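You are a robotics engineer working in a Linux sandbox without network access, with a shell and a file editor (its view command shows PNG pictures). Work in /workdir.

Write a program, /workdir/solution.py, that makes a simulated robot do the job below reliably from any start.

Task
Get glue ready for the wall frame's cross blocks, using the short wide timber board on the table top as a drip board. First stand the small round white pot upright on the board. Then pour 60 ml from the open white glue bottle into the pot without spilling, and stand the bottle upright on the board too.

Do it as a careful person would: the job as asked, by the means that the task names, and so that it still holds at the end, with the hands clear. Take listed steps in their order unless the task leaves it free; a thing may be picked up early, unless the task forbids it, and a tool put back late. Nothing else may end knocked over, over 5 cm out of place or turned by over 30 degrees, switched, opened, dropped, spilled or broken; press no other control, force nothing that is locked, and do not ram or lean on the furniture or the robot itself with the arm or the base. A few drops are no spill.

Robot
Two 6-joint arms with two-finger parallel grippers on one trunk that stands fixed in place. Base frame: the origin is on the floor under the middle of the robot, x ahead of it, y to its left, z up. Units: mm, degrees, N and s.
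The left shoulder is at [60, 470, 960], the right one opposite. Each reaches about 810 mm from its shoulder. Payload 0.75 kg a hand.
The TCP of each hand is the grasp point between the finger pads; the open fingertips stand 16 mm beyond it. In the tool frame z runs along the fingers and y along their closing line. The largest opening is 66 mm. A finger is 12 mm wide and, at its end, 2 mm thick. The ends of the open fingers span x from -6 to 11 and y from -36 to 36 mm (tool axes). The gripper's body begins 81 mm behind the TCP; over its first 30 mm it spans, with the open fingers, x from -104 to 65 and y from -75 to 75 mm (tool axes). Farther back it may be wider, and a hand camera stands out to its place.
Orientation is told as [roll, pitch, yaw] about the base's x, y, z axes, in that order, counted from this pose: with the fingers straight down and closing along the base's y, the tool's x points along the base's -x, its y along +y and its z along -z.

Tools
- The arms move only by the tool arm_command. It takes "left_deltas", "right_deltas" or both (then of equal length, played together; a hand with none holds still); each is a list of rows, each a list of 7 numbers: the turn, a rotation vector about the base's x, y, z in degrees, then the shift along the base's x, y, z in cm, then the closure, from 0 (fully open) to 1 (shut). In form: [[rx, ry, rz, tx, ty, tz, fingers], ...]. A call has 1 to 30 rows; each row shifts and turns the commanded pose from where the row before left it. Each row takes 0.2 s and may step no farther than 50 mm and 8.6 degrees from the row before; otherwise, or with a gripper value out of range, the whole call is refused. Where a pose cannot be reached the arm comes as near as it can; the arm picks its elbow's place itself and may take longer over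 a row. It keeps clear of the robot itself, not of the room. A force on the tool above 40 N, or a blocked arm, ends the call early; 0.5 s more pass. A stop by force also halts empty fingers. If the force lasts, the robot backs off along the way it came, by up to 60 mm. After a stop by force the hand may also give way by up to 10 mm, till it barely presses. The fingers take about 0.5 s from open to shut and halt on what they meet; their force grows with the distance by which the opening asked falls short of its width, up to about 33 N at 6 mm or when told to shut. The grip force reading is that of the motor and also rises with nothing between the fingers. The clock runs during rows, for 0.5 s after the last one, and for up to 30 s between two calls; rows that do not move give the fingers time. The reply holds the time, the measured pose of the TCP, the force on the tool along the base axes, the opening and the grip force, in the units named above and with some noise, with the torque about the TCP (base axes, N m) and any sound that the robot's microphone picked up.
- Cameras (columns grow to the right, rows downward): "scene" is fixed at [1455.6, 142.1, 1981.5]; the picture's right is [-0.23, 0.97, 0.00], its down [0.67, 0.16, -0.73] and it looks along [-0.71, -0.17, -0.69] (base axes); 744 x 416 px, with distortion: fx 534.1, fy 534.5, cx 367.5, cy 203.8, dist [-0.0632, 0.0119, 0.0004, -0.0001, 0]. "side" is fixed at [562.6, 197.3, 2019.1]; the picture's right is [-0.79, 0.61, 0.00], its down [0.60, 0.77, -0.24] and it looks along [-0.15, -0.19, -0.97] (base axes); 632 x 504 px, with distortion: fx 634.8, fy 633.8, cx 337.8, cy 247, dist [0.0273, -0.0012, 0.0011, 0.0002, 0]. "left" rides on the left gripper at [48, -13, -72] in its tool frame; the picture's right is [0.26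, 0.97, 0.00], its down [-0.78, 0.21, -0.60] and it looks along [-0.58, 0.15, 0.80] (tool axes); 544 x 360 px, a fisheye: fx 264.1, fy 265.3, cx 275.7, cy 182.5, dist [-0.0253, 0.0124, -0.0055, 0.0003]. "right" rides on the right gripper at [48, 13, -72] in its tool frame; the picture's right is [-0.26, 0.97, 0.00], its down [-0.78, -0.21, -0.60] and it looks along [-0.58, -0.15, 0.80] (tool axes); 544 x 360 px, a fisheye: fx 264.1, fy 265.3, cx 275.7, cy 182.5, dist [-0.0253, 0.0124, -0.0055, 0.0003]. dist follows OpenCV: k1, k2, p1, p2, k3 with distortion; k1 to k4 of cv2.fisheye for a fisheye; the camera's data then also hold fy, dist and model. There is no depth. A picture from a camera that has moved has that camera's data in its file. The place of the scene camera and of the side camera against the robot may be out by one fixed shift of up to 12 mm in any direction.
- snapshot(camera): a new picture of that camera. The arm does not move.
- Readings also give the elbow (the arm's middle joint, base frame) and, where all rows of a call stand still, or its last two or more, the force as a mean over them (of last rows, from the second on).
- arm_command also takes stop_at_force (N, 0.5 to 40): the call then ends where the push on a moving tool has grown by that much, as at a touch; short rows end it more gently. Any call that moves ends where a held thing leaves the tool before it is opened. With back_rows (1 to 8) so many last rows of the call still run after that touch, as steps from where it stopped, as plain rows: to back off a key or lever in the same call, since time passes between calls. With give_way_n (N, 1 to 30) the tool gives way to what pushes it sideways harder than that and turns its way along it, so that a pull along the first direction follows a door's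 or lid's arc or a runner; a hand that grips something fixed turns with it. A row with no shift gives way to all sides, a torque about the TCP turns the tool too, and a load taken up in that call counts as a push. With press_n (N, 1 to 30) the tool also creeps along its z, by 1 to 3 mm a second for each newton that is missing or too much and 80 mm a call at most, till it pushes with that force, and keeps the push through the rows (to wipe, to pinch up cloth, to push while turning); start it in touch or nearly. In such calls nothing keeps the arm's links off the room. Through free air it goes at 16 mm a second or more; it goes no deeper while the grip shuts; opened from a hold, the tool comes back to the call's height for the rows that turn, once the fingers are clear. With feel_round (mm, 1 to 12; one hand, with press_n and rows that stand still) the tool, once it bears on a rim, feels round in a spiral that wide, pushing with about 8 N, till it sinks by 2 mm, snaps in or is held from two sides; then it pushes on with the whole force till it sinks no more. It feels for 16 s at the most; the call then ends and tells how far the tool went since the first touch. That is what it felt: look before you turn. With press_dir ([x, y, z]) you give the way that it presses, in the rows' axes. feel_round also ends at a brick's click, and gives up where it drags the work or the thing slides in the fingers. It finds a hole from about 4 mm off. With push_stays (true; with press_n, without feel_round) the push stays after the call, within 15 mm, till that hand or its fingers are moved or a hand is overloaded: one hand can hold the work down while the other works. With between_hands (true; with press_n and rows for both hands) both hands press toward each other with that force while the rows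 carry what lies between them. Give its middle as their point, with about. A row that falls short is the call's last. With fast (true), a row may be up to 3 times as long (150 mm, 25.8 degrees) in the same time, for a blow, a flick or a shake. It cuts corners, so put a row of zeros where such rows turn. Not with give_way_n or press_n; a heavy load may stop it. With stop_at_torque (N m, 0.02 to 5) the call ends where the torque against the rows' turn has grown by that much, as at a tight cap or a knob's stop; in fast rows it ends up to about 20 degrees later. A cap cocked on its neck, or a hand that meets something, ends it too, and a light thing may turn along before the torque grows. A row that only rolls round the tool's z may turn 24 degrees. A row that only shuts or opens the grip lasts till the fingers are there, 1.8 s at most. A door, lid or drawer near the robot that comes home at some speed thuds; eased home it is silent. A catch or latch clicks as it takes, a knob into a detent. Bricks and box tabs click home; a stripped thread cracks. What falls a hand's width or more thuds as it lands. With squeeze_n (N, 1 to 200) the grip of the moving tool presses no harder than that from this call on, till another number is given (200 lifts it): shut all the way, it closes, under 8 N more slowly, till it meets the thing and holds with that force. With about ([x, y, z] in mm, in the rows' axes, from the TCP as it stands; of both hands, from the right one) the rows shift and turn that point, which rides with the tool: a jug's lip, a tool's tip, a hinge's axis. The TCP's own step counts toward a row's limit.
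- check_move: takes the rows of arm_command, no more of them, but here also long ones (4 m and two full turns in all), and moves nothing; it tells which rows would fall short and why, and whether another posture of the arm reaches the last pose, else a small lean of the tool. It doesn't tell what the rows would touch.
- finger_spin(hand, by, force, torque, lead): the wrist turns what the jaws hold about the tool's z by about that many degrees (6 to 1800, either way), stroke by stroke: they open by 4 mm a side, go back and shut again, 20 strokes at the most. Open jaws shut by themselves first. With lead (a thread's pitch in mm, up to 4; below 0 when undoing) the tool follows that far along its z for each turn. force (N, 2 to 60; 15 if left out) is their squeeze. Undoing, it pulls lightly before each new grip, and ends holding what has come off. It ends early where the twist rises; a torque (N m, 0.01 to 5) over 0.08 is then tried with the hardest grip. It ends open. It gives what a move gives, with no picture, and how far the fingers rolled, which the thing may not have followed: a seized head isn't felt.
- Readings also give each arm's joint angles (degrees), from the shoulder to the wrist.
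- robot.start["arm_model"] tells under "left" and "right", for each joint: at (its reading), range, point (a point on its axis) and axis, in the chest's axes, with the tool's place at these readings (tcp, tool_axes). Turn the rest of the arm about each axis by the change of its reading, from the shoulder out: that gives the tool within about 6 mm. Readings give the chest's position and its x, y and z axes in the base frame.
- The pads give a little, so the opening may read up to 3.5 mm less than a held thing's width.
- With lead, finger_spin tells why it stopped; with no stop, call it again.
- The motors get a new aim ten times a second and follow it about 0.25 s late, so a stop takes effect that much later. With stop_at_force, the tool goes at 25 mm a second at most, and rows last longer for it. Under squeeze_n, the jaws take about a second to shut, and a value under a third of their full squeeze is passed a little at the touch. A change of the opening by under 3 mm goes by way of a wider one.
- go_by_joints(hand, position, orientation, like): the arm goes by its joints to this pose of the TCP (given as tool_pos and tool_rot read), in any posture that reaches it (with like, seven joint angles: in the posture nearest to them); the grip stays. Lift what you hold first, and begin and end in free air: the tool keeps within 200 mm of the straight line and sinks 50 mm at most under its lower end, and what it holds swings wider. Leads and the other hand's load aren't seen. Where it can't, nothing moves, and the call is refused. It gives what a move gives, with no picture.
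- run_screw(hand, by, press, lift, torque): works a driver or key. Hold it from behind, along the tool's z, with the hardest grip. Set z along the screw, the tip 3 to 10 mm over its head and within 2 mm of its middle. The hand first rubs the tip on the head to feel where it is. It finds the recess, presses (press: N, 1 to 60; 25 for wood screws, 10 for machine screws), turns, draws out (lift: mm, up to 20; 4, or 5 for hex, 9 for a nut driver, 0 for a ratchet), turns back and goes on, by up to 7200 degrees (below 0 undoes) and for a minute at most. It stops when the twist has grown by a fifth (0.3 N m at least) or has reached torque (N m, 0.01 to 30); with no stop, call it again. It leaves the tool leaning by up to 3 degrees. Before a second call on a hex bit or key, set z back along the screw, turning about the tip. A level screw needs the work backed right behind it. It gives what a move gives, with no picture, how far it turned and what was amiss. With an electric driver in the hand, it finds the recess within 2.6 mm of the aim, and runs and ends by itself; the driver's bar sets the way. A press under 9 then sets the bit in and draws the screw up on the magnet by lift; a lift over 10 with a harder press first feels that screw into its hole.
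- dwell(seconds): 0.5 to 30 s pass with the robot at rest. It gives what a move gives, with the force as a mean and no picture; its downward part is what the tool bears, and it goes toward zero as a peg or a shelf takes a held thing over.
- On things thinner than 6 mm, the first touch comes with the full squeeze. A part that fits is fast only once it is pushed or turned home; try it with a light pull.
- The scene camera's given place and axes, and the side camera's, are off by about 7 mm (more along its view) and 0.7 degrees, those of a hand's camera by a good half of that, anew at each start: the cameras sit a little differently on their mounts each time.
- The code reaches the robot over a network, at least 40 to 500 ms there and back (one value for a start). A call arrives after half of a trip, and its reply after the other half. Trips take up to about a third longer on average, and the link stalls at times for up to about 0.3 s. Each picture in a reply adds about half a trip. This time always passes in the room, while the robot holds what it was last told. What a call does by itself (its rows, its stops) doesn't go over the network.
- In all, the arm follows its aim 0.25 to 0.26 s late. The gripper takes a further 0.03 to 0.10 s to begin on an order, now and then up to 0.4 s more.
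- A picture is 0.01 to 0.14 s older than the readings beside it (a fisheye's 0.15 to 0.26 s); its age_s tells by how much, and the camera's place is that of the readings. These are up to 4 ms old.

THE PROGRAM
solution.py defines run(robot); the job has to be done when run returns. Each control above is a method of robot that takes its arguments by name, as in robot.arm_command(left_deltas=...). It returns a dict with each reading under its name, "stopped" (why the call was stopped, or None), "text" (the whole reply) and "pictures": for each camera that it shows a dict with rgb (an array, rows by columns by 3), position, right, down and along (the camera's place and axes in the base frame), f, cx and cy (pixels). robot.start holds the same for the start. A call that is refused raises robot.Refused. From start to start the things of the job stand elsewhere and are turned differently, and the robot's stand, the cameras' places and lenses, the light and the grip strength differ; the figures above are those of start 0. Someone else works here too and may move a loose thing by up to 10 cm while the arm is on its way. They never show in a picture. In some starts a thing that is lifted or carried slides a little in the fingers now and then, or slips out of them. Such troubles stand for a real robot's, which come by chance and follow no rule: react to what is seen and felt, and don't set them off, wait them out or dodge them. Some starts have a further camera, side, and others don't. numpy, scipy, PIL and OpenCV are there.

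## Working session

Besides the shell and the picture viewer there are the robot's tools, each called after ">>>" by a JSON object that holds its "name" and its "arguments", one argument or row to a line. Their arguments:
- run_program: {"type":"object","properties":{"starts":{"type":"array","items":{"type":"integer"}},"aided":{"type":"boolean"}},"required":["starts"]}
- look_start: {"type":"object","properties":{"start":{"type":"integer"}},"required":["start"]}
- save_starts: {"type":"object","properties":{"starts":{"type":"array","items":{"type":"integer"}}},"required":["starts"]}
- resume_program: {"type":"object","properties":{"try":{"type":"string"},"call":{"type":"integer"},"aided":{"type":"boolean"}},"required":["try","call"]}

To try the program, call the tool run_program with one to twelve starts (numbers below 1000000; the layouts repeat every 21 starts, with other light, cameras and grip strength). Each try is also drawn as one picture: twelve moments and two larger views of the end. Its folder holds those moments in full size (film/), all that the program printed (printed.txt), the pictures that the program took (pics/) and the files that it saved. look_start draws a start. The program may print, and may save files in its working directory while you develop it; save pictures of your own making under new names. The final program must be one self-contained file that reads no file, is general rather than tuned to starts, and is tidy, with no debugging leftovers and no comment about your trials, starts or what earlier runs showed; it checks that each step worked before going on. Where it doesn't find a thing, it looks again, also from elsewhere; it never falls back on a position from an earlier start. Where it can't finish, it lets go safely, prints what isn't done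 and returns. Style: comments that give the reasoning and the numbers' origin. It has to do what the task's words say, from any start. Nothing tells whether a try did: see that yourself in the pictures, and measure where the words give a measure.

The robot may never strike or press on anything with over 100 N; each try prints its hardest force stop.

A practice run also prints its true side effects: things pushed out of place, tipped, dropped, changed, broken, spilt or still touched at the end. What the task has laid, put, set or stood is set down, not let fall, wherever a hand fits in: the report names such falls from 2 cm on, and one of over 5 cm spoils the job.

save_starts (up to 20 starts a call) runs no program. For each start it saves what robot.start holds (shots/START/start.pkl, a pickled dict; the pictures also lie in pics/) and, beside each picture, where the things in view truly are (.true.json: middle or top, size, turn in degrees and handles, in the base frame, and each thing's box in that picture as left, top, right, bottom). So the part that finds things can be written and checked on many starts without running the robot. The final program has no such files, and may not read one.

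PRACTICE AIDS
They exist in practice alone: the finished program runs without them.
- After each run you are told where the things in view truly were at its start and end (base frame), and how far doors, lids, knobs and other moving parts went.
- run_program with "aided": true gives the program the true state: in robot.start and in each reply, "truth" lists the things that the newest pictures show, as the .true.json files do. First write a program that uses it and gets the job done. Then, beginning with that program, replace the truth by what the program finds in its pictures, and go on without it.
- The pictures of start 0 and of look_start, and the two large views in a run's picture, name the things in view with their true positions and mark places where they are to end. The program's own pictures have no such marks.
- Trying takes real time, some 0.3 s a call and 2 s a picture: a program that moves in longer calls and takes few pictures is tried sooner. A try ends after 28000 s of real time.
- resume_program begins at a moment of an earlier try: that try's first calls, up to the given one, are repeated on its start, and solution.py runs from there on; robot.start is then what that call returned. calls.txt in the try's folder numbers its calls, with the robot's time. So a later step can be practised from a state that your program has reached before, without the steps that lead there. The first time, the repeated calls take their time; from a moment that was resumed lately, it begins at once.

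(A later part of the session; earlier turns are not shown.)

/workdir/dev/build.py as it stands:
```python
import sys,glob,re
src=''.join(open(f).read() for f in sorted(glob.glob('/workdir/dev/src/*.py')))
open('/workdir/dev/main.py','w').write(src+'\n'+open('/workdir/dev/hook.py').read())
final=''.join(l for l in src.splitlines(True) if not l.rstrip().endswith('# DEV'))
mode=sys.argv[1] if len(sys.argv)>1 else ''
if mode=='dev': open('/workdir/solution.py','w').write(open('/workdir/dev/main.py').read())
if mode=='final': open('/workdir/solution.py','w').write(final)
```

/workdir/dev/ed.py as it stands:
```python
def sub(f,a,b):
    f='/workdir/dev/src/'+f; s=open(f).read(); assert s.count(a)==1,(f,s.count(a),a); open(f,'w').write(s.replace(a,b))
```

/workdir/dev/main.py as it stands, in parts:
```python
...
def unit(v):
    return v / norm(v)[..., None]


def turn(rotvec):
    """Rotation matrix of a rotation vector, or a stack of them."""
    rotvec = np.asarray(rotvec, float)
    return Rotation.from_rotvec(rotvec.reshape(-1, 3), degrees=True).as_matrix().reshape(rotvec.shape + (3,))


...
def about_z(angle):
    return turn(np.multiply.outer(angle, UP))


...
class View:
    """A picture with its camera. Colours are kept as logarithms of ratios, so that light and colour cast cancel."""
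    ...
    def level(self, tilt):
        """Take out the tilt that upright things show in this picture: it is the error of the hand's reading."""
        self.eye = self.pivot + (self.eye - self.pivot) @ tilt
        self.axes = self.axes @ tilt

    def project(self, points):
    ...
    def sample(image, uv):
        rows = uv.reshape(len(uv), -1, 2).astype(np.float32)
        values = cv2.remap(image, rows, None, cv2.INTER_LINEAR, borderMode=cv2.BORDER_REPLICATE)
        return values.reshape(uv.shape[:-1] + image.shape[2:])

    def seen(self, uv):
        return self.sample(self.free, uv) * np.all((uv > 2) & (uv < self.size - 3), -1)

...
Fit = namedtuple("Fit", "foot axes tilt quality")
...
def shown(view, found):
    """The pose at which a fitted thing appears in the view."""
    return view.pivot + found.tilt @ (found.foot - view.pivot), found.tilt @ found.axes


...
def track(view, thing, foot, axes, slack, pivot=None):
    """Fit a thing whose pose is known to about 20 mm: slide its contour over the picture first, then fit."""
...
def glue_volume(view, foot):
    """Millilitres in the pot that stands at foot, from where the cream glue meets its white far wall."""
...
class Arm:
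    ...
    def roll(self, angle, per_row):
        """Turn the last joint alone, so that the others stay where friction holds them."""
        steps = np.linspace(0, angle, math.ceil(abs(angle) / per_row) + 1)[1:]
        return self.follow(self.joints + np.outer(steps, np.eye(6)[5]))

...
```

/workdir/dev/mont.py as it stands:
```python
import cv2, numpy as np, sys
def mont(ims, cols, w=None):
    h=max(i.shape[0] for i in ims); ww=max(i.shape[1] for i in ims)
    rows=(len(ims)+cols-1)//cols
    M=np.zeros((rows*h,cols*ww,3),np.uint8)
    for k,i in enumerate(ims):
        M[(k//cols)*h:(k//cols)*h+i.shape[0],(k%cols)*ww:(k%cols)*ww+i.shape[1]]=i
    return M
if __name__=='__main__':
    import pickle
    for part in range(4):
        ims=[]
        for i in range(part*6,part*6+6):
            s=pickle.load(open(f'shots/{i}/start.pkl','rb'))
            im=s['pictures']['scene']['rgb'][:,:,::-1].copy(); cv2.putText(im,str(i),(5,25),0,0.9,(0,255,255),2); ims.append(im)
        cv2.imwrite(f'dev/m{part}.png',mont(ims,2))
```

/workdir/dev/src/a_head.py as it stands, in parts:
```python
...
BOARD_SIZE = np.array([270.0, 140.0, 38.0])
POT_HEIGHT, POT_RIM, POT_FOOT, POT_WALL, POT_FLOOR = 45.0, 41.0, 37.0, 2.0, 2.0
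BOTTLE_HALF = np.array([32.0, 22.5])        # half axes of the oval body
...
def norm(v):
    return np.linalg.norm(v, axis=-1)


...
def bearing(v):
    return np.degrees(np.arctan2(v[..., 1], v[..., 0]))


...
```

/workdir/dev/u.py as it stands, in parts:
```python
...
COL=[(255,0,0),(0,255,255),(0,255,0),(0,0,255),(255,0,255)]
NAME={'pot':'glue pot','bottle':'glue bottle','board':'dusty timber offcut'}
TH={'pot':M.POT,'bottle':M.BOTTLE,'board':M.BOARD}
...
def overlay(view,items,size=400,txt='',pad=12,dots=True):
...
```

```bash
cd /workdir; cat runs/011_start3/notes.txt
```

```text
[2] located board [-11.4 -12.8   0. ]
[2] located pot [-12.  -13.6   0. ]
[2] located bottle [ -9.6 -13.3  -0. ]
[16] inspect 0.35 board #4 q 0.43 err [-7.7 -8.6 -6.9] yaw -2.6 tilt [ 1.7 -2.8]
[25] inspect 0.38 pot #5 q 0.44 err [ -0.7 -10.1   8.4] yaw  tilt [ 2.8 -3.3]
[25] plan pot 55 -1 16.22
[36] update pot #6 q 0.38 err [-9.5 -1.4 -1. ] yaw  tilt [0.5 1.1]
[40] above pot #7 q 0.32 err [-9.7 -2.5  2.1] yaw  tilt [1.  1.6]
[45] width 3.7
[48] set_down [-53.  226.3  -0.6] lean 0.26 3 error [0. 0. 0.]
[52] update board #11 q 0.41 err [-4.6 -5.4 -9.3] yaw -2.9 tilt [ 0.4 -2. ]
[52] held pot #11 q 0.49 err [-8.6 -0.2  2. ] yaw  tilt [ 0.3 -5.6]
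[52] set_down [ 6.  -1.4  1.6] lean 5.58 6 error [-7.5  5.4 -1.3]
[54] update board #12 q 0.42 err [-5.2 -5.3 -9.8] yaw -2.83 tilt [ 0.3 -2.2]
[54] held pot #12 q 0.49 err [-7.1 -0.3 -3.2] yaw  tilt [ 0.4 -0.7]
[54] set_down [-0.7 -0.3 -0.6] lean 0.62 2 error [-7.1  4.7 -0.8]
[60] touch at 6.08 [0.3 0.6 0.7 0.3 0.5 0.5]
[65] update board #13 q 0.43 err [ -7.5  -5.6 -10.5] yaw -2.59 tilt [ 0.4 -2.7]
[65] update pot #13 q 0.46 err [-7.5  0.9 -6.3] yaw  tilt [-0.3  0. ]
[65] SET pot spare 26.05 planned 62.24 true 62.89
[76] update pot #14 q 0.5 err [  6.9 -12.6   8.4] yaw  tilt [ 3.3 -2.1]
[76] update board #14 q 0.37 err [  3.5 -10.1  -1.1] yaw -0.66 tilt [-0.9 -0.6]
[82] inspect 0.25 bottle #15 q 0.33 err [ -3.5 -15.   -6.9] yaw -9.32 tilt [ 3.5 -2.9]
[82] plan bottle [  4.8 322.7  10. ]
[95] update bottle #16 q 0.46 err [ -0.9 -12.9  -5.1] yaw -7.65 tilt [ 3.  -2.9]
[98] update bottle #17 q 0.46 err [ -0.7 -11.   -4. ] yaw -6.65 tilt [ 3.4 -2.6]
[104] between bottle #18 q 0.18 err [ 5.  -9.4 -3.1] yaw -4.38 tilt [1.  0.5]
[106] width 41.3
[121] update pot #22 q 0.52 err [  7.2 -12.1   9.2] yaw  tilt [ 3.1 -1.9]
[121] held bottle #22 q 0.28 err [42.1 51.1 26.5] yaw -4.51 tilt [0.5 0.8]
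[121] roll 55.0 tilt 53.61 49 mouth [ 14.5   5.8 142. ] error [10.1 -1.2  4.2] ml 0.0
[124] update pot #23 q 0.51 err [  7.6 -12.5   9.6] yaw  tilt [ 3.1 -1.7]
[124] held bottle #23 q 0.4 err [47.6 60.9 28.4] yaw -0.71 tilt [-2.1  0.1]
[124] roll 62.0 tilt 59.44 57 mouth [  4.8  13.1 123.3] error [12.1  3.4  4. ] ml 0.0
[128] update pot #24 q 0.51 err [  7.4 -12.6   9.7] yaw  tilt [ 3.2 -1.8]
[128] held bottle #24 q 0.5 err [48.8 63.3 25.3] yaw 0.64 tilt [-3.1  4.1]
[128] roll 69.0 tilt 61.55 64 mouth [  8.9  11.1 111.9] error [11.5  3.2  1. ] ml 0.0
[132] update pot #25 q 0.51 err [  7.5 -12.8   9.8] yaw  tilt [ 3.2 -1.8]
[132] held bottle #25 q 0.44 err [50.6 63.4 20.2] yaw -0.24 tilt [-0.1 -0.9]
[132] roll 76.0 tilt 68.28 70 mouth [  4.9   9.9 109.1] error [12.   4.   1.8] ml 0.0
[136] update pot #26 q 0.51 err [  7.8 -13.    9.5] yaw  tilt [ 3.2 -1.7]
[136] held bottle #26 q 0.41 err [52.7 65.6 22.2] yaw -0.36 tilt [ 0.  -1.4]
[136] roll 83.0 tilt 75.37 76 mouth [  5.3   9.9 105.2] error [11.9  3.6  1.8] ml 0.0
[138] update pot #27 q 0.52 err [  7.7 -12.9   9.5] yaw  tilt [ 3.2 -1.7]
[138] held bottle #27 q 0.37 err [59.  71.8 20.7] yaw -0.6 tilt [ 1.7 -1.4]
[138] roll 86.5 tilt 82.1 81 mouth [ 7.6 13.1 94. ] error [15.4  9.6 -1.5] ml 0.0
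[140] update pot #28 q 0.5 err [  7.8 -13.1   9.7] yaw  tilt [ 3.3 -1.7]
[140] held bottle #28 q 0.33 err [59.9 73.1 26.9] yaw -0.25 tilt [ 1.8 -2.1]
[140] roll 90.0 tilt 87.78 84 mouth [ 6.2  9.  88.9] error [15.7  9.6  0.3] ml 0.0
[143] update pot #29 q 0.47 err [  7.4 -13.6   9.9] yaw  tilt [ 3.4 -1.9]
[143] held bottle #29 q 0.3 err [57.9 66.5 33.7] yaw 0.11 tilt [-2.1  1.5]
[143] roll 93.5 tilt 88.72 88 mouth [ 2.2  2.3 90.6] error [12.5  3.7  3.7] ml 1.0
[146] update pot #30 q 0.47 err [  7.4 -13.3   9.9] yaw  tilt [ 3.4 -1.9]
[146] ML 10.77 w2 -13.5 88
[150] update pot #31 q 0.47 err [  7.2 -13.6  10.2] yaw  tilt [ 3.4 -1.9]
[150] ML 42.94 w2 -10.2 90
[152] update pot #32 q 0.47 err [  7.1 -13.5  10.1] yaw  tilt [ 3.3 -2. ]
[152] ML 52.22 w2 -10.2 90
[155] update pot #33 q 0.47 err [  7.2 -13.3  10.1] yaw  tilt [ 3.3 -2. ]
[155] ML 54.29 w2 -10.2 90
[159] update pot #34 q 0.46 err [  7.4 -14.1  10.2] yaw  tilt [ 3.6 -1.9]
[159] ML 62.65 w2 -9.7 91
[164] update pot #35 q 0.48 err [  7.7 -13.4   9.9] yaw  tilt [ 3.4 -1.7]
[164] FINAL ML 75.34
[177] update board #37 q 0.47 err [  1.  -13.9   1.4] yaw -0.94 tilt [ 2.8 -2.5]
[177] update pot #37 q 0.47 err [  5.2 -17.4  11.8] yaw  tilt [0.2 0.1]
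[177] set_down [ 57.5 -89.2 -11.4] lean 3.24 4 error [12.5  3.7  3.7]
[184] update board #38 q 0.47 err [  2.7 -15.5   4.7] yaw -0.87 tilt [ 2.9 -2.3]
[184] held bottle #38 q 0.43 err [ 9.4 -6.   4.5] yaw -9.13 tilt [-3.6  3.2]
[184] set_down [ 6.8  4.2 -3.2] lean 4.76 2 error [11.   3.4  7.5]
[186] update board #39 q 0.47 err [  3.4 -15.6   5.5] yaw -0.82 tilt [ 2.9 -2.2]
[186] held bottle #39 q 0.44 err [ 8.3 -6.2  5.4] yaw -7.97 tilt [ 0.3 -0.5]
[186] set_down [-6.7  0.3  2.1] lean 0.28 3 error [11.1  3.   8.8]
[190] update board #40 q 0.48 err [  3.4 -15.3   5.3] yaw -0.77 tilt [ 2.8 -2.1]
[190] held bottle #40 q 0.45 err [ 9.3 -9.2  5.7] yaw 1.25 tilt [-0.6 -1.2]
[190] set_down [-1.9  4.  -1.3] lean 1.66 3 error [11.4  1.3  9.2]
[200] touch at -0.87 [ 0.1  0.5 -0.2  3.9 -0.6 -2.7]
[206] update board #41 q 0.48 err [  4.2 -15.5   5.7] yaw -0.79 tilt [ 2.8 -2. ]
[206] update bottle #41 q 0.39 err [13.5 -0.8  1.7] yaw -0.75 tilt [0.2 0.6]
[206] SET bottle spare 19.33 planned 54.8 true 63.49
[210] TROUBLE the left arm cannot reach the place
```

View /workdir/runs/011_start3/film.png

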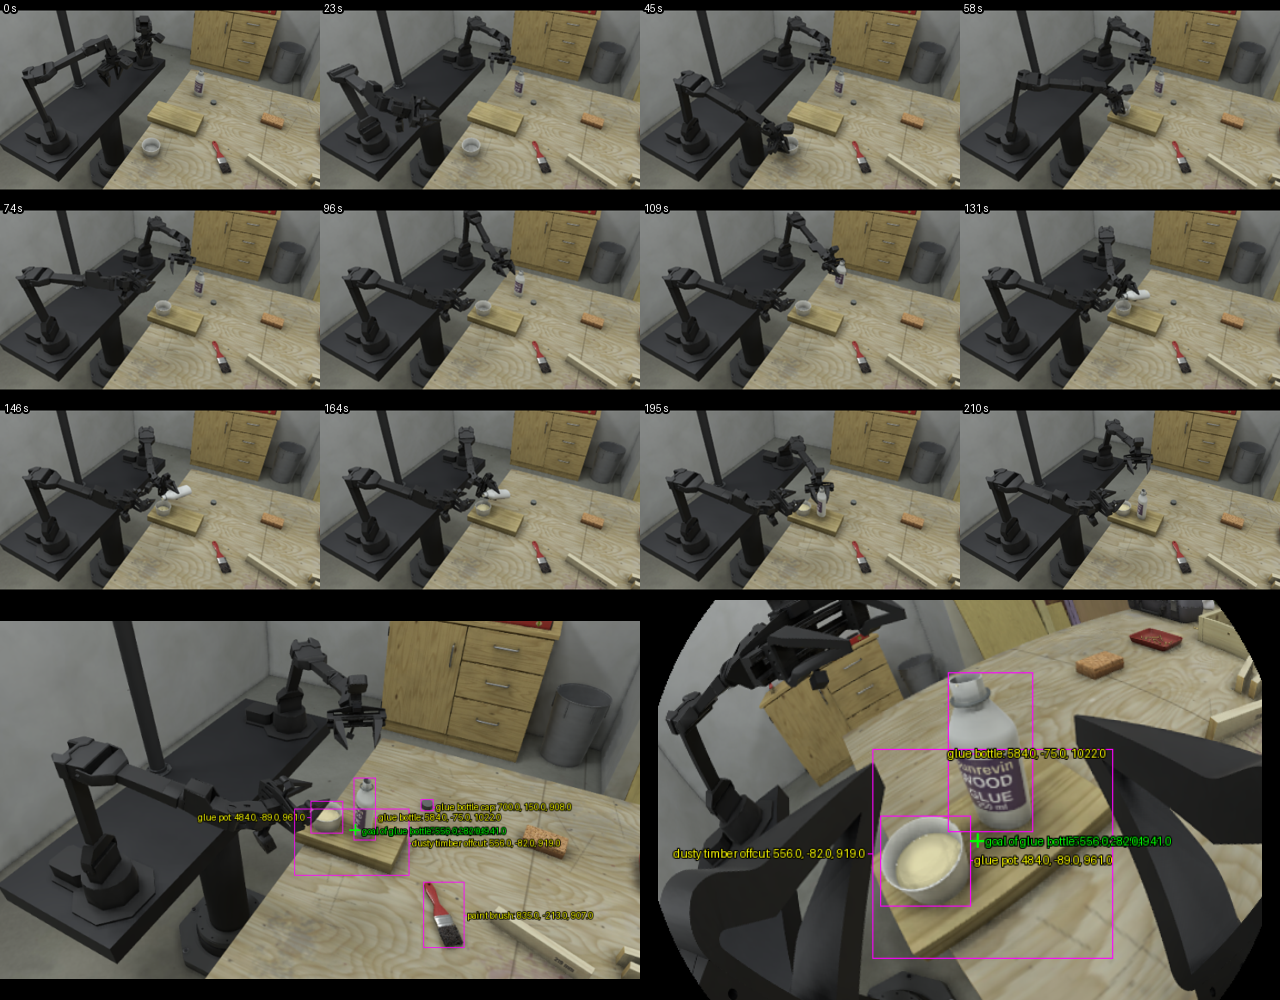

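```bash
cd /workdir/dev; cat >> u.py <<'E'
def log(run):
    return pickle.load(open(f'/workdir/runs/{run}/log.pkl','rb'))
def shot(L,k):
    s=L['shots'][k]; pic=dict(s['pic']); pic['rgb']=cv2.imdecode(pic['rgb'],1)
    return M.View(pic,np.array(s['r'][s['cam']+'_tool_pos']) if s['cam'] in('left','right') else None)
def fits(L,k):
    return [(e[2],e[3],e[4],e[5],e[6],M.Fit(*e[7])) for e in L['trace'] if e[0]=='fit' and e[1]==k]
E
cat > t.py <<'E'
from u import *
L=log('011_start3'); ims=[]
for k in range(28,36):
    v=shot(L,k); im=v.lens['rgb'][:,:,::-1][20:290,150:420]; ims.append(cv2.resize(im,(400,400),interpolation=cv2.INTER_CUBIC))
cv2.imwrite('v.png',mont(ims,4))
E
python3 t.py
```

```text
(no output)
```

View /workdir/dev/v.png

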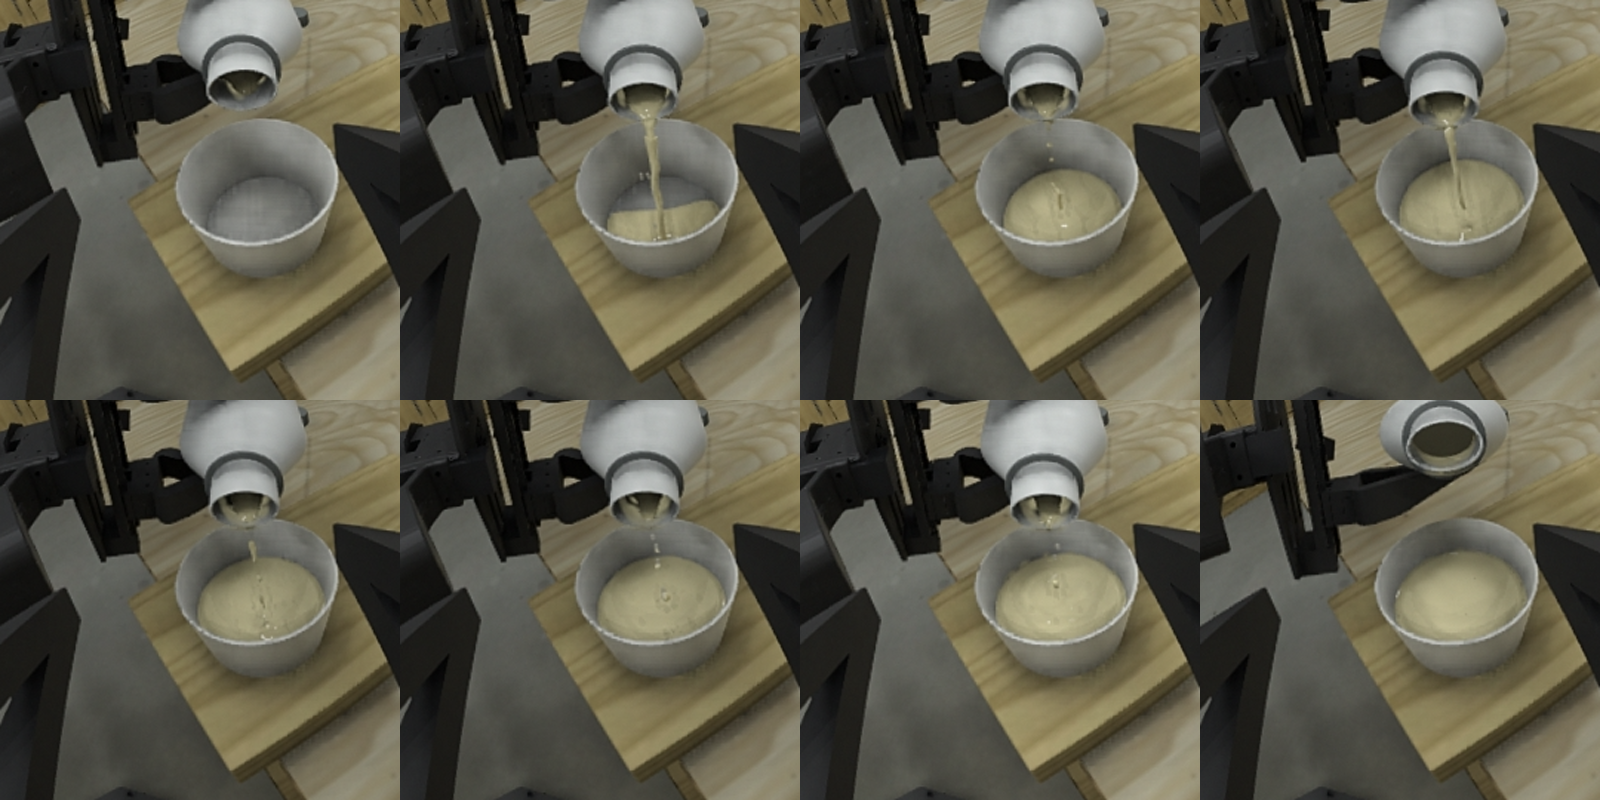

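```bash
cd /workdir/dev; cat > t.py <<'E'
from u import *
L=log('011_start3'); ims=[]
for k in (14,34,35,7,6,37):
    v=shot(L,k); f=[x for x in fits(L,k) if x[1]=='pot'][0]; v.pivot,v.eye,v.axes=f[2:5]; F=f[5]
    p,R=M.shown(v,F)
    ims.append(overlay(v,[(M.POT,p,R)],530,str(k),pad=6,dots=k in(14,35)))
cv2.imwrite('v.png',mont(ims,3))
E
python3 t.py
```

```text
(no output)
```

View /workdir/dev/v.png

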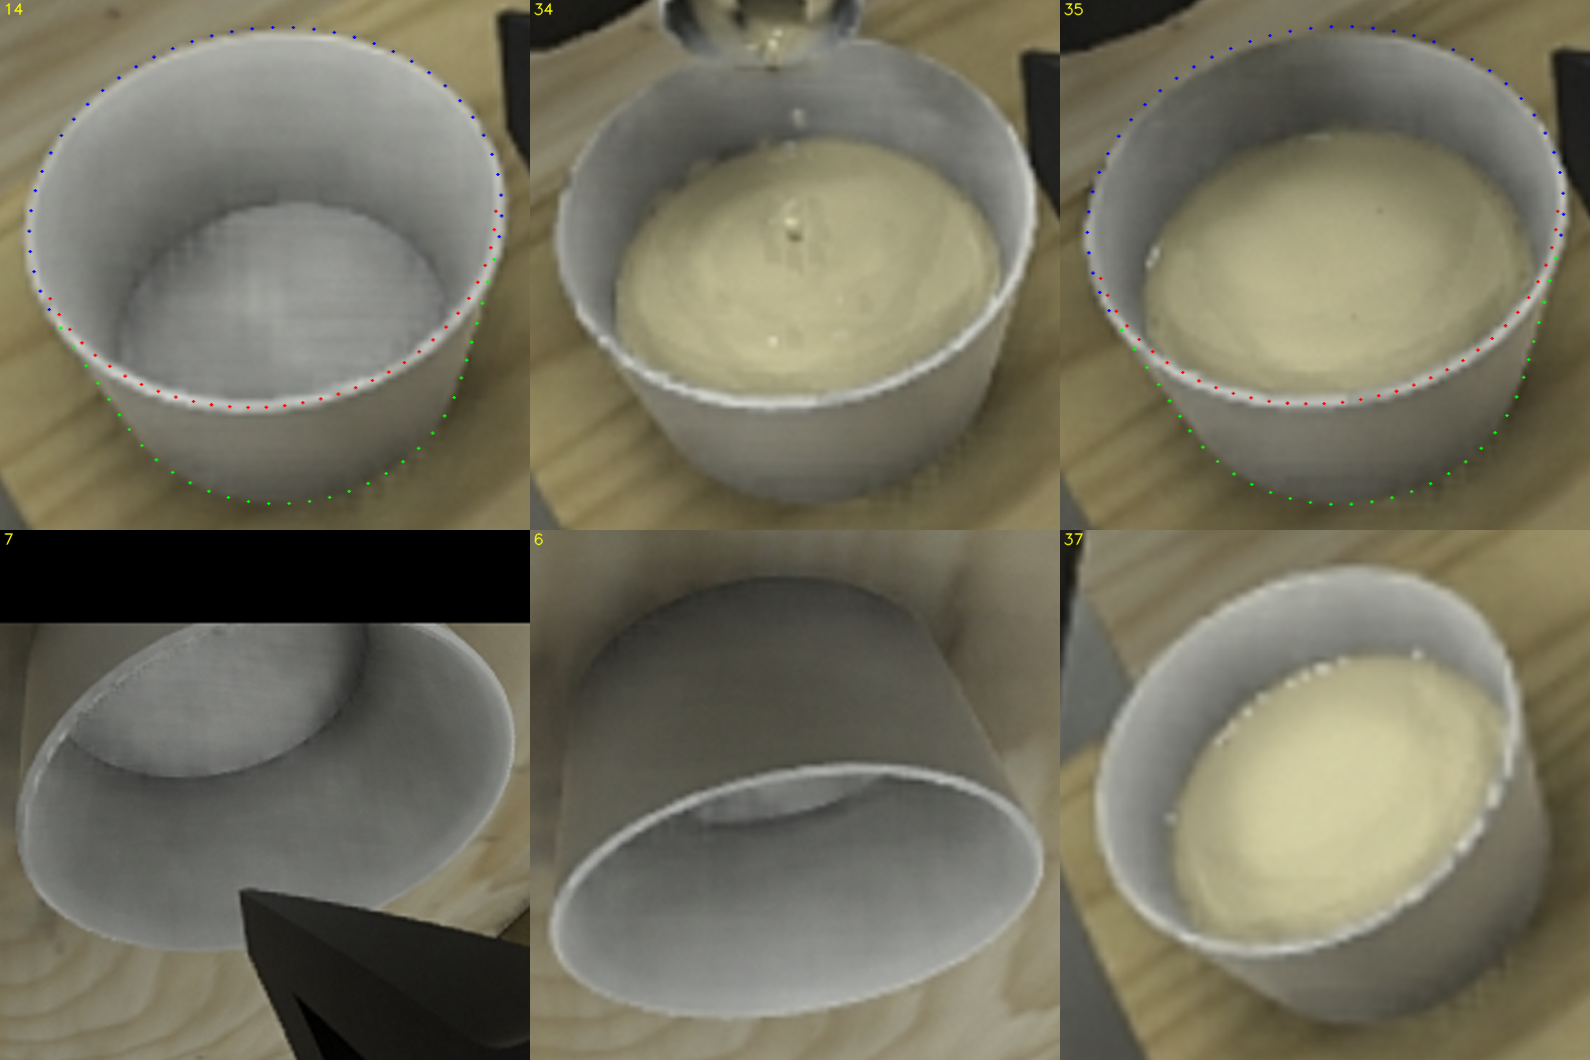

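```bash
cd /workdir/dev; cat > cal.py <<'E'
from u import *
from scipy.optimize import least_squares
# shape: 0 rim outer R, 1 rim line R, 2 foot R, 3 floor R, 4 floor z, 5 ovality, 6 height
def ring(r,z,t,ov): return np.stack([r*(1+ov)*np.cos(t),r*(1-ov)*np.sin(t),z+0*t],-1)
def curves(S,eye):
    t=np.radians(np.arange(0,360,4.)); az=np.arctan2(eye[1],eye[0]); c=np.cos(t-az); H=S[6]
    out=[]
    out.append(('far',lambda S,t:ring(S[0],S[6],t,S[5]),t[c<-0.05]))
    out.append(('line',lambda S,t:ring(S[1],S[6],t,S[5]),t[c>0.3]))
    out.append(('foot',lambda S,t:ring(S[2],0,t,S[5]),t[c>0.5]))
    P=ring(S[3],S[4],t,S[5]); s=(H-P[:,2])/(eye[2]-P[:,2]); X=P+(eye-P)*s[:,None]
    out.append(('floor',lambda S,t:ring(S[3],S[4],t,S[5]),t[np.hypot(X[:,0],X[:,1])<S[1]-4]))
    # silhouette generators
    tt=np.radians(np.arange(0,360,.25)); n=np.stack([np.cos(tt),np.sin(tt),0*tt-(S[0]-S[2])/H],-1); d=np.sum(n*(eye-ring(S[2],0,tt,0)),-1)
    for k in np.where(d*np.roll(d,1)<0)[0]:
        a=tt[k]; out.append(('side',lambda S,s,a=a:ring(S[2]+(S[0]-S[2])*s,S[6]*s,a+0*s,S[5]),np.linspace(.15,.75,10)))
    return out
def pose(I,x): return I['p']+x[:3], M.turn([x[3],x[4],0])@I['R']
def edges(I,S,x,reach):
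    v=I['v']; p,R=pose(I,x); E=[]; mid=v.project(p+R@[0,0,25])
    for name,fn,t in curves(S,(v.eye-p)@R):
        if len(t)==0 or (name=='floor' and I['full']): continue
        uv=v.project(p+fn(S,t)@R.T); ta=M.unit(v.project(p+fn(S,t+1e-3)@R.T)-uv); n=ta[:,::-1]*[1,-1]
        cen=v.project(p+R@[0,0,{'far':45,'line':45,'foot':0,'floor':2,'side':22}[name]]); n*=np.sign(np.sum(n*(uv-cen),-1))[:,None]
        s=np.arange(-reach,reach+.01,.1); q=uv+s[:,None,None]*n
        f=lambda d:v.sample(v.layers,q+d*n)
        st=f(.7)-f(-.7)
        if name=='far': g=np.abs(st[...,0])*.5+st[...,1]
        elif name=='line': g=f(0)[...,0]-(f(1.5)[...,0]+f(-1.5)[...,0])/2
        elif name=='floor': g=-st[...,0]
        else: g=np.sqrt(.3*st[...,0]**2+st[...,1]**2)
        i=g.argmax(0); w=np.clip(g.max(0)/.08,0,1)*(i>0)*(i<len(s)-1)*v.seen(uv)
        E.append((name,fn,t,uv+s[i][:,None]*n,n,w))
    return E
def load(run,ks,full=False):
    L=log(run); out=[]
    for k in ks:
        v=shot(L,k); f=[x for x in fits(L,k) if x[1]=='pot'][0]; v.pivot,v.eye,v.axes=f[2:5]; p,R=M.shown(v,f[5])
        yaw=L['shots'][k]['truth']['glue pot']['yaw']; R=M.turn(np.degrees(np.cross([0,0,1],R[:,2])))@M.about_z(yaw)
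        out.append(dict(v=v,p=p,R=R,full=full,tag=f'{run}#{k}'))
    return out
def solve(Is,S,free):
    X=np.zeros((len(Is),5)); S=np.array(S,float)
    for reach in (2.5,2,1.5,1.5):
        Es=[edges(I,S,x,reach) for I,x in zip(Is,X)]
        def res(z):
            s=S.copy(); s[free]=z[:len(free)]; r=[]
            for I,E,x in zip(Is,Es,z[len(free):].reshape(-1,5)):
                p,R=pose(I,x)
                for name,fn,t,q,n,w in E: r.append(w*np.sum((I['v'].project(p+fn(s,t)@R.T)-q)*n,-1))
            return np.concatenate(r)
        o=least_squares(res,np.r_[S[free],X.ravel()],loss='soft_l1',f_scale=.3); S[free]=o.x[:len(free)]; X=o.x[len(free):].reshape(-1,5)
    return S,X,np.sqrt(np.mean(o.fun**2))
if __name__=='__main__':
    np.set_printoptions(precision=3)
    Is=load('011_start3',[14,22,7,6,5,13])
    for sel in ([0],[1],[2],[3],[0,1,2,3],[0,1,2,3,4,5]):
        S,X,r=solve([Is[i] for i in sel],[41.5,40.5,37,35,2,0.012,45],[1,2,3,4,6] if len(sel)==1 else [1,2,3,4,5,6]); print(sel,S,round(r,3))
E
python3 cal.py
```

```text
[0] [41.5   40.888 36.136 33.102  1.174  0.012 44.275] 0.364
[1] [41.5   40.999 36.15  33.651  0.644  0.012 44.344] 0.337
[2] [41.5   40.957 29.482 34.356 52.269  0.012 96.031] 0.19
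[3] [41.5   40.706 35.754 43.754 -5.562  0.012 44.144] 0.257
[0, 1, 2, 3] [41.5   40.94  35.722 33.291  1.873  0.001 44.641] 0.251
[0, 1, 2, 3, 4, 5] [41.5   40.869 35.747 32.958  2.012  0.001 44.5  ] 0.252
```

```bash
cd /workdir; awk 'NR>=58 && NR<=104' runs/011_start3/calls.txt | paste - - - ; cat > solution.py <<'E'
import numpy as np
from scipy.spatial.transform import Rotation
def run(robot):
    r = robot.dwell(seconds=0.5)
    R = Rotation.from_euler("xyz", r["left_tool_rot"], degrees=True).as_matrix() @ np.diag([-1.0, 1, -1])
    z = R[:, 2]
    robot.arm_command(left_deltas=[[0, 0, 0, 0, 0, 1.5, 1]] * 4 + [[0, 0, 0, 0.6, 1.5, 0, 1]] * 12)
    robot.arm_command(left_deltas=[[*(z * 5), 0, 0, 0, 1]] * 22)
    robot.dwell(seconds=25)
    robot.dwell(seconds=25)
E
```

```text
58 113.1 s go_by_joints	59 115.3 s arm_command	60 115.7 s snapshot
61 121.0 s arm_command	62 121.3 s snapshot	63 123.2 s arm_command
64 124.5 s arm_command	65 124.9 s snapshot	66 126.9 s arm_command
67 128.4 s arm_command	68 128.7 s snapshot	69 130.8 s arm_command
70 132.0 s arm_command	71 132.3 s snapshot	72 134.5 s arm_command
73 135.9 s arm_command	74 136.2 s snapshot	75 138.1 s arm_command
76 138.5 s snapshot	77 140.5 s arm_command	78 140.8 s snapshot
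79 142.8 s arm_command	80 143.1 s snapshot	81 145.6 s dwell
82 145.9 s snapshot	83 147.7 s arm_command	84 149.7 s dwell
85 150.0 s snapshot	86 152.4 s dwell	87 152.7 s snapshot
88 155.1 s dwell	89 155.4 s snapshot	90 156.8 s arm_command
91 158.8 s dwell	92 159.2 s snapshot	93 161.2 s arm_command
94 164.1 s dwell	95 164.4 s snapshot	96 166.9 s arm_command
97 171.4 s arm_command	98 171.8 s snapshot	99 173.8 s arm_command
100 175.7 s arm_command	101 177.1 s arm_command	102 177.5 s snapshot
103 179.8 s arm_command	104 181.1 s go_by_joints	
```

>>> {"name": "resume_program", "arguments": {
  "try": "011_start3",
  "call": 95,
  "aided": true
}}

```text
start 3: the program ran to its end; ended at 223 s after 5 calls; force stops 0; side effects: glue bottle tipped; spilled 79 ml or g; glue bottle is still touched; something was spilt; picture: runs/012_start3/film.png
truly, at the start (base frame, mm): glue pot middle [535.0, -322.0, 923.0], turned -22.0 degrees; dusty timber offcut middle [556.0, -82.0, 919.0], turned 1.0 degrees; glue bottle middle [591.0, 192.0, 984.0], turned -28.0 degrees
truly, at the end (base frame, mm): glue pot middle [485.0, -91.0, 961.0], turned 11.0 degrees; dusty timber offcut middle [556.0, -82.0, 919.0], turned 1.0 degrees; glue bottle middle [598.0, 142.0, 1098.0], turned -31.0 degrees; glue bottle cap middle [700.0, 150.0, 908.0], turned -90.0 degrees; paint brush middle [835.0, -213.0, 907.0], turned -55.0 degrees
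truly, parts that move: clamp screw turns from 0 (shut) to 5400 (open) degrees: 0 at the start, 0 to 0 on the way, 0 at the end
```

>>> {"name": "resume_program", "arguments": {
  "try": "011_start3",
  "call": 74,
  "aided": true
}}

```text
start 3: the program ran to its end; ended at 196 s after 5 calls; force stops 0; side effects: glue bottle tipped; spilled 160 ml or g; glue bottle is still touched; something was spilt; picture: runs/013_start3/film.png
truly, at the start (base frame, mm): glue pot middle [535.0, -322.0, 923.0], turned -22.0 degrees; dusty timber offcut middle [556.0, -82.0, 919.0], turned 1.0 degrees; glue bottle middle [591.0, 192.0, 984.0], turned -28.0 degrees
truly, at the end (base frame, mm): glue pot middle [485.0, -91.0, 961.0], turned 11.0 degrees; dusty timber offcut middle [556.0, -82.0, 919.0], turned 1.0 degrees; glue bottle middle [596.0, 152.0, 1093.0], turned -29.0 degrees; glue bottle cap middle [700.0, 150.0, 908.0], turned -90.0 degrees; paint brush middle [835.0, -213.0, 907.0], turned -55.0 degrees
truly, parts that move: clamp screw turns from 0 (shut) to 5400 (open) degrees: 0 at the start, 0 to 0 on the way, 0 at the end
```

View /workdir/runs/012_start3/film.png

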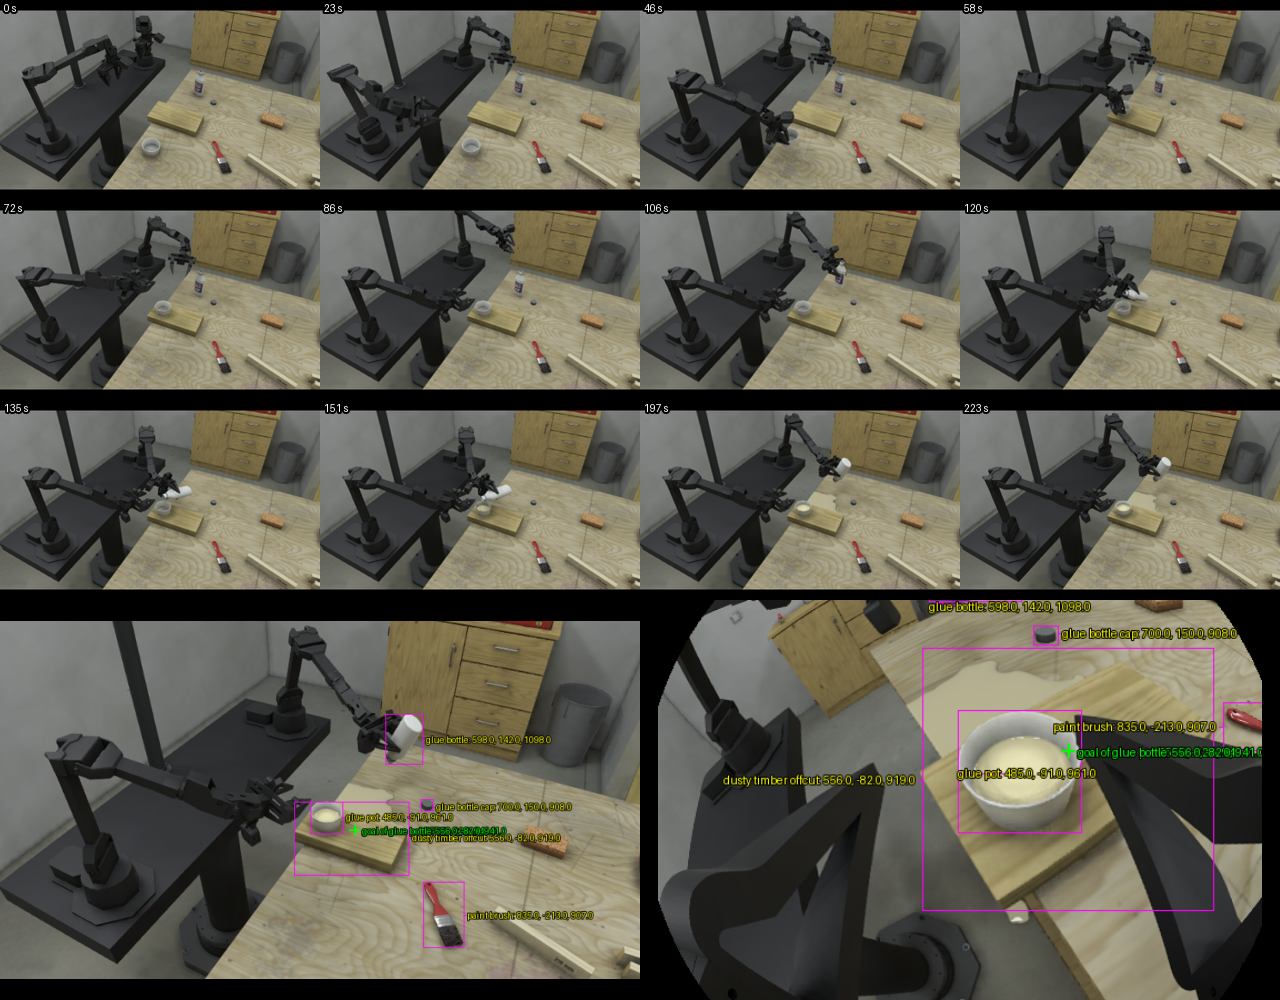

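```bash
cd /workdir; cat > solution.py <<'E'
import numpy as np, pickle
from scipy.spatial.transform import Rotation
def run(robot):
    r = robot.start if "left_tool_rot" in robot.start else robot.dwell(seconds=0.5)
    R = Rotation.from_euler("xyz", r["left_tool_rot"], degrees=True).as_matrix() @ np.diag([-1.0, 1, -1])
    z = R[:, 2]
    shots = []
    def snap():
        t = robot.dwell(seconds=1.0); s = robot.snapshot(camera="right"); shots.append((t["time"], t["right_tool_pos"], s["pictures"]["right"], s.get("truth")))
    robot.arm_command(left_deltas=[[*(-z * 6), 0, 0, 0, 1]] * 4)
    for _ in range(4): snap()
    robot.arm_command(left_deltas=[[0, 0, 0, 0, 0, 1.5, 1]] * 4 + [[0, 0, 0, 0.6, 1.5, 0, 1]] * 12)
    snap()
    robot.arm_command(left_deltas=[[*(z * 5), 0, 0, 0, 1]] * 25)
    robot.dwell(seconds=25)
    snap()
    pickle.dump(shots, open("shots.pkl", "wb"))
E
cd dev; cat > t.py <<'E'
from u import *
L=log('011_start3')
for k,s in enumerate(L['shots']):
    if k>=13: t=s['truth']; print(k,s['r']['time'],t['glue pot']['centre'],t['glue pot']['yaw'],t['glue bottle']['centre'],t['glue bottle']['tilt'])
E
python3 t.py | tail -12
```

```text
30 145.6 [484.0, -89.0, 961.0] 14.0 [527.0, -26.0, 1033.0] 88
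31 149.7 [484.0, -89.0, 961.0] 14.0 [527.0, -28.0, 1034.0] 90
32 152.4 [484.0, -89.0, 961.0] 14.0 [527.0, -28.0, 1034.0] 90
33 155.1 [484.0, -89.0, 961.0] 14.0 [527.0, -28.0, 1034.0] 90
34 158.8 [484.0, -89.0, 961.0] 14.0 [527.0, -28.0, 1034.0] 91
35 164.1 [484.0, -89.0, 961.0] 14.0 [527.0, -28.0, 1030.0] 69
36 171.4 [484.0, -89.0, 961.0] 14.0 [526.0, 18.0, 1059.0] 4
37 177.1 [484.0, -89.0, 961.0] 14.0 [526.0, 19.0, 1060.0] 4
38 183.9 [484.0, -89.0, 961.0] 14.0 [585.0, -75.0, 1054.0] 2
39 186.4 [484.0, -89.0, 961.0] 14.0 [587.0, -77.0, 1050.0] 3
40 190.2 [484.0, -89.0, 961.0] 14.0 [580.0, -76.0, 1052.0] 3
41 206.2 [484.0, -89.0, 961.0] 14.0 [584.0, -75.0, 1022.0] 0
```

>>> {"name": "resume_program", "arguments": {
  "try": "011_start3",
  "call": 92,
  "aided": true
}}

```text
start 3: the program ran to its end; ended at 207 s after 16 calls; force stops 0; side effects: glue bottle tipped; spilled 80 ml or g; glue bottle is still touched; something was spilt; picture: runs/014_start3/film.png
truly, at the start (base frame, mm): glue pot middle [535.0, -322.0, 923.0], turned -22.0 degrees; dusty timber offcut middle [556.0, -82.0, 919.0], turned 1.0 degrees; glue bottle middle [591.0, 192.0, 984.0], turned -28.0 degrees
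truly, at the end (base frame, mm): glue pot middle [485.0, -91.0, 961.0], turned 11.0 degrees; dusty timber offcut middle [556.0, -82.0, 919.0], turned 1.0 degrees; glue bottle middle [597.0, 140.0, 1095.0], turned -28.0 degrees; glue bottle cap middle [700.0, 150.0, 908.0], turned -90.0 degrees; paint brush middle [835.0, -213.0, 907.0], turned -55.0 degrees
```

>>> {"name": "resume_program", "arguments": {
  "try": "011_start3",
  "call": 81,
  "aided": true
}}

```text
start 3: the program ran to its end; ended at 194 s after 16 calls; force stops 0; side effects: glue bottle tipped; spilled 128 ml or g; glue bottle is still touched; something was spilt; picture: runs/015_start3/film.png
truly, at the start (base frame, mm): glue pot middle [535.0, -322.0, 923.0], turned -22.0 degrees; dusty timber offcut middle [556.0, -82.0, 919.0], turned 1.0 degrees; glue bottle middle [591.0, 192.0, 984.0], turned -28.0 degrees
truly, at the end (base frame, mm): glue pot middle [485.0, -91.0, 961.0], turned 11.0 degrees; dusty timber offcut middle [556.0, -82.0, 919.0], turned 1.0 degrees; glue bottle middle [598.0, 140.0, 1094.0], turned -29.0 degrees; glue bottle cap middle [700.0, 150.0, 908.0], turned -90.0 degrees; paint brush middle [835.0, -213.0, 907.0], turned -55.0 degrees
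```

>>> {"name": "resume_program", "arguments": {
  "try": "011_start3",
  "call": 84,
  "aided": true
}}

```text
start 3: the program ran to its end; ended at 197 s after 16 calls; force stops 0; side effects: glue bottle tipped; spilled 110 ml or g; glue bottle is still touched; something was spilt; picture: runs/016_start3/film.png
truly, at the start (base frame, mm): glue pot middle [535.0, -322.0, 923.0], turned -22.0 degrees; dusty timber offcut middle [556.0, -82.0, 919.0], turned 1.0 degrees; glue bottle middle [591.0, 192.0, 984.0], turned -28.0 degrees
truly, at the end (base frame, mm): glue pot middle [485.0, -91.0, 961.0], turned 11.0 degrees; dusty timber offcut middle [556.0, -82.0, 919.0], turned 1.0 degrees; glue bottle middle [596.0, 142.0, 1087.0], turned -25.0 degrees; glue bottle cap middle [700.0, 150.0, 908.0], turned -90.0 degrees; paint brush middle [835.0, -213.0, 907.0], turned -55.0 degrees
```

```bash
cd /workdir/dev; python3 - <<'E'
from ed import sub
sub('a_head.py',"POT_HEIGHT, POT_RIM, POT_FOOT, POT_WALL, POT_FLOOR = 45.0, 41.0, 37.0, 2.0, 2.0","POT_HEIGHT, POT_RIM, POT_FOOT, POT_WALL, POT_FLOOR = 45.0, 42.0, 36.2, 1.4, 2.0")
E
python3 build.py; cat > t.py <<'E'
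from cal import *
np.set_printoptions(precision=2)
S0=np.array([42,41.3,36.2,33.4,2,0,45])
ims=[]
for run,ml in (('015',32),('016',50),('014',80)):
    for j,(t,tcp,pic,tr) in enumerate(pickle.load(open(f'/workdir/runs/{run}_start3/shots.pkl','rb'))):
        v=M.View(pic,np.array(tcp)); f=M.track(v,M.POT,np.array([492.,-104,947]),np.eye(3),(15,15,6,4,4,6)); p,R=M.shown(v,f)
        I=dict(v=v,p=p,R=R,full=True); S,X,r=solve([I],S0,[5]); p2,R2=pose(I,X[0])
        # glue edge
        az=M.bearing((p2-v.eye)@R2); th=np.radians(az+np.linspace(-95,95,60)); z=np.arange(2,40,.1)
        P=np.stack([(33.4+(z-2)*7.2/43)*np.cos(th)[:,None],(33.4+(z-2)*7.2/43)*np.sin(th)[:,None],z+0*th[:,None]],-1)
        uv=v.project(p2+P@R2.T); h=v.sample(v.layers,uv)[...,1]
        g=h[:,:-10]-h[:,10:]; i=g.argmax(1)+5; ze=z[i]; q=uv[np.arange(len(th)),i]
        def res(x):
            c=v.project(p2+ring(x[0],x[1],np.radians(np.arange(0,360,.25)),0)@R2.T); return M.norm(q[:,None]-c).min(1)
        o=least_squares(res,[36,np.median(ze)],loss='soft_l1',f_scale=.3)
        v.level(f.tilt)
        print(run,ml,round(t,1),'q %.2f'%f.quality,'z med %.2f mid %.2f sides %.2f'%(np.median(ze),np.median(ze[20:40]),np.median(np.r_[ze[:10],ze[-10:]])),'circle',o.x,'dp',p2-p,'gauge %.1f'%M.glue_volume(v,f.foot),'hue',h[:,:30].mean().round(2),h[:,-60:].mean().round(2))
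        if j in (0,3,5): v=M.View(pic,np.array(tcp)); ims.append(overlay(v,[(M.POT,p2,R2)],400,f'{ml} {t:.0f}',pad=4,dots=False))
cv2.imwrite('v.png',mont(ims,3))
E
python3 t.py
```

```text
015 32 145.6 q 0.56 z med 11.80 mid 11.80 sides 12.55 circle [35.52 11.14] dp [ 0.08  0.09 -0.25] gauge 31.8 hue 0.26 0.05
015 32 148.0 q 0.57 z med 11.75 mid 11.50 sides 12.35 circle [35.69 10.82] dp [ 0.1   0.18 -0.27] gauge 31.8 hue 0.26 0.05
015 32 150.4 q 0.56 z med 11.80 mid 11.65 sides 12.20 circle [35.37 11.24] dp [ 0.04  0.1  -0.17] gauge 31.8 hue 0.26 0.05
015 32 152.7 q 0.56 z med 11.80 mid 11.85 sides 12.20 circle [35.32 11.43] dp [ 0.07  0.14 -0.24] gauge 31.8 hue 0.26 0.05
015 32 159.1 q 0.54 z med 12.10 mid 11.70 sides 12.40 circle [35.43 11.4 ] dp [-0.02  0.08 -0.12] gauge 33.9 hue 0.23 0.03
015 32 193.1 q 0.53 z med 12.10 mid 11.60 sides 12.40 circle [35.63 11.06] dp [ 0.06  0.11 -0.16] gauge 33.9 hue 0.24 0.03
016 50 149.3 q 0.56 z med 16.30 mid 16.30 sides 16.40 circle [35.98 16.04] dp [ 0.1   0.16 -0.29] gauge 51.6 hue 0.25 0.05
016 50 151.6 q 0.56 z med 16.40 mid 16.30 sides 16.70 circle [35.91 16.2 ] dp [ 0.09  0.19 -0.27] gauge 51.6 hue 0.25 0.05
016 50 154.0 q 0.56 z med 16.35 mid 16.45 sides 16.45 circle [35.9  16.22] dp [ 0.11  0.12 -0.23] gauge 51.6 hue 0.25 0.05
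016 50 156.4 q 0.56 z med 16.25 mid 16.30 sides 16.45 circle [35.97 16.01] dp [ 0.1   0.19 -0.34] gauge 50.5 hue 0.25 0.05
016 50 162.8 q 0.54 z med 16.50 mid 16.50 sides 16.75 circle [35.98 16.19] dp [ 0.01  0.15 -0.16] gauge 52.6 hue 0.23 0.04
016 50 196.8 q 0.53 z med 16.40 mid 15.90 sides 16.70 circle [36.2  15.67] dp [ 0.04  0.15 -0.21] gauge 51.6 hue 0.23 0.04
014 80 158.8 q 0.56 z med 23.40 mid 23.15 sides 23.55 circle [37.26 22.89] dp [ 0.04  0.16 -0.33] gauge 83.0 hue 0.24 0.06
014 80 161.1 q 0.56 z med 23.40 mid 23.30 sides 23.75 circle [37.32 22.89] dp [ 0.04  0.04 -0.28] gauge 83.0 hue 0.24 0.06
014 80 163.5 q 0.56 z med 23.35 mid 23.30 sides 23.60 circle [37.29 22.87] dp [ 0.06  0.09 -0.24] gauge 83.0 hue 0.24 0.06
014 80 165.8 q 0.56 z med 23.30 mid 23.35 sides 23.40 circle [37.17 23.04] dp [ 0.09  0.15 -0.35] gauge 81.9 hue 0.24 0.06
014 80 172.2 q 0.54 z med 23.50 mid 23.45 sides 23.75 circle [37.17 23.13] dp [-0.02  0.1  -0.12] gauge 83.0 hue 0.23 0.05
014 80 206.2 q 0.53 z med 23.50 mid 23.30 sides 23.75 circle [37.38 22.81] dp [ 0.05  0.18 -0.21] gauge 83.0 hue 0.23 0.05
```

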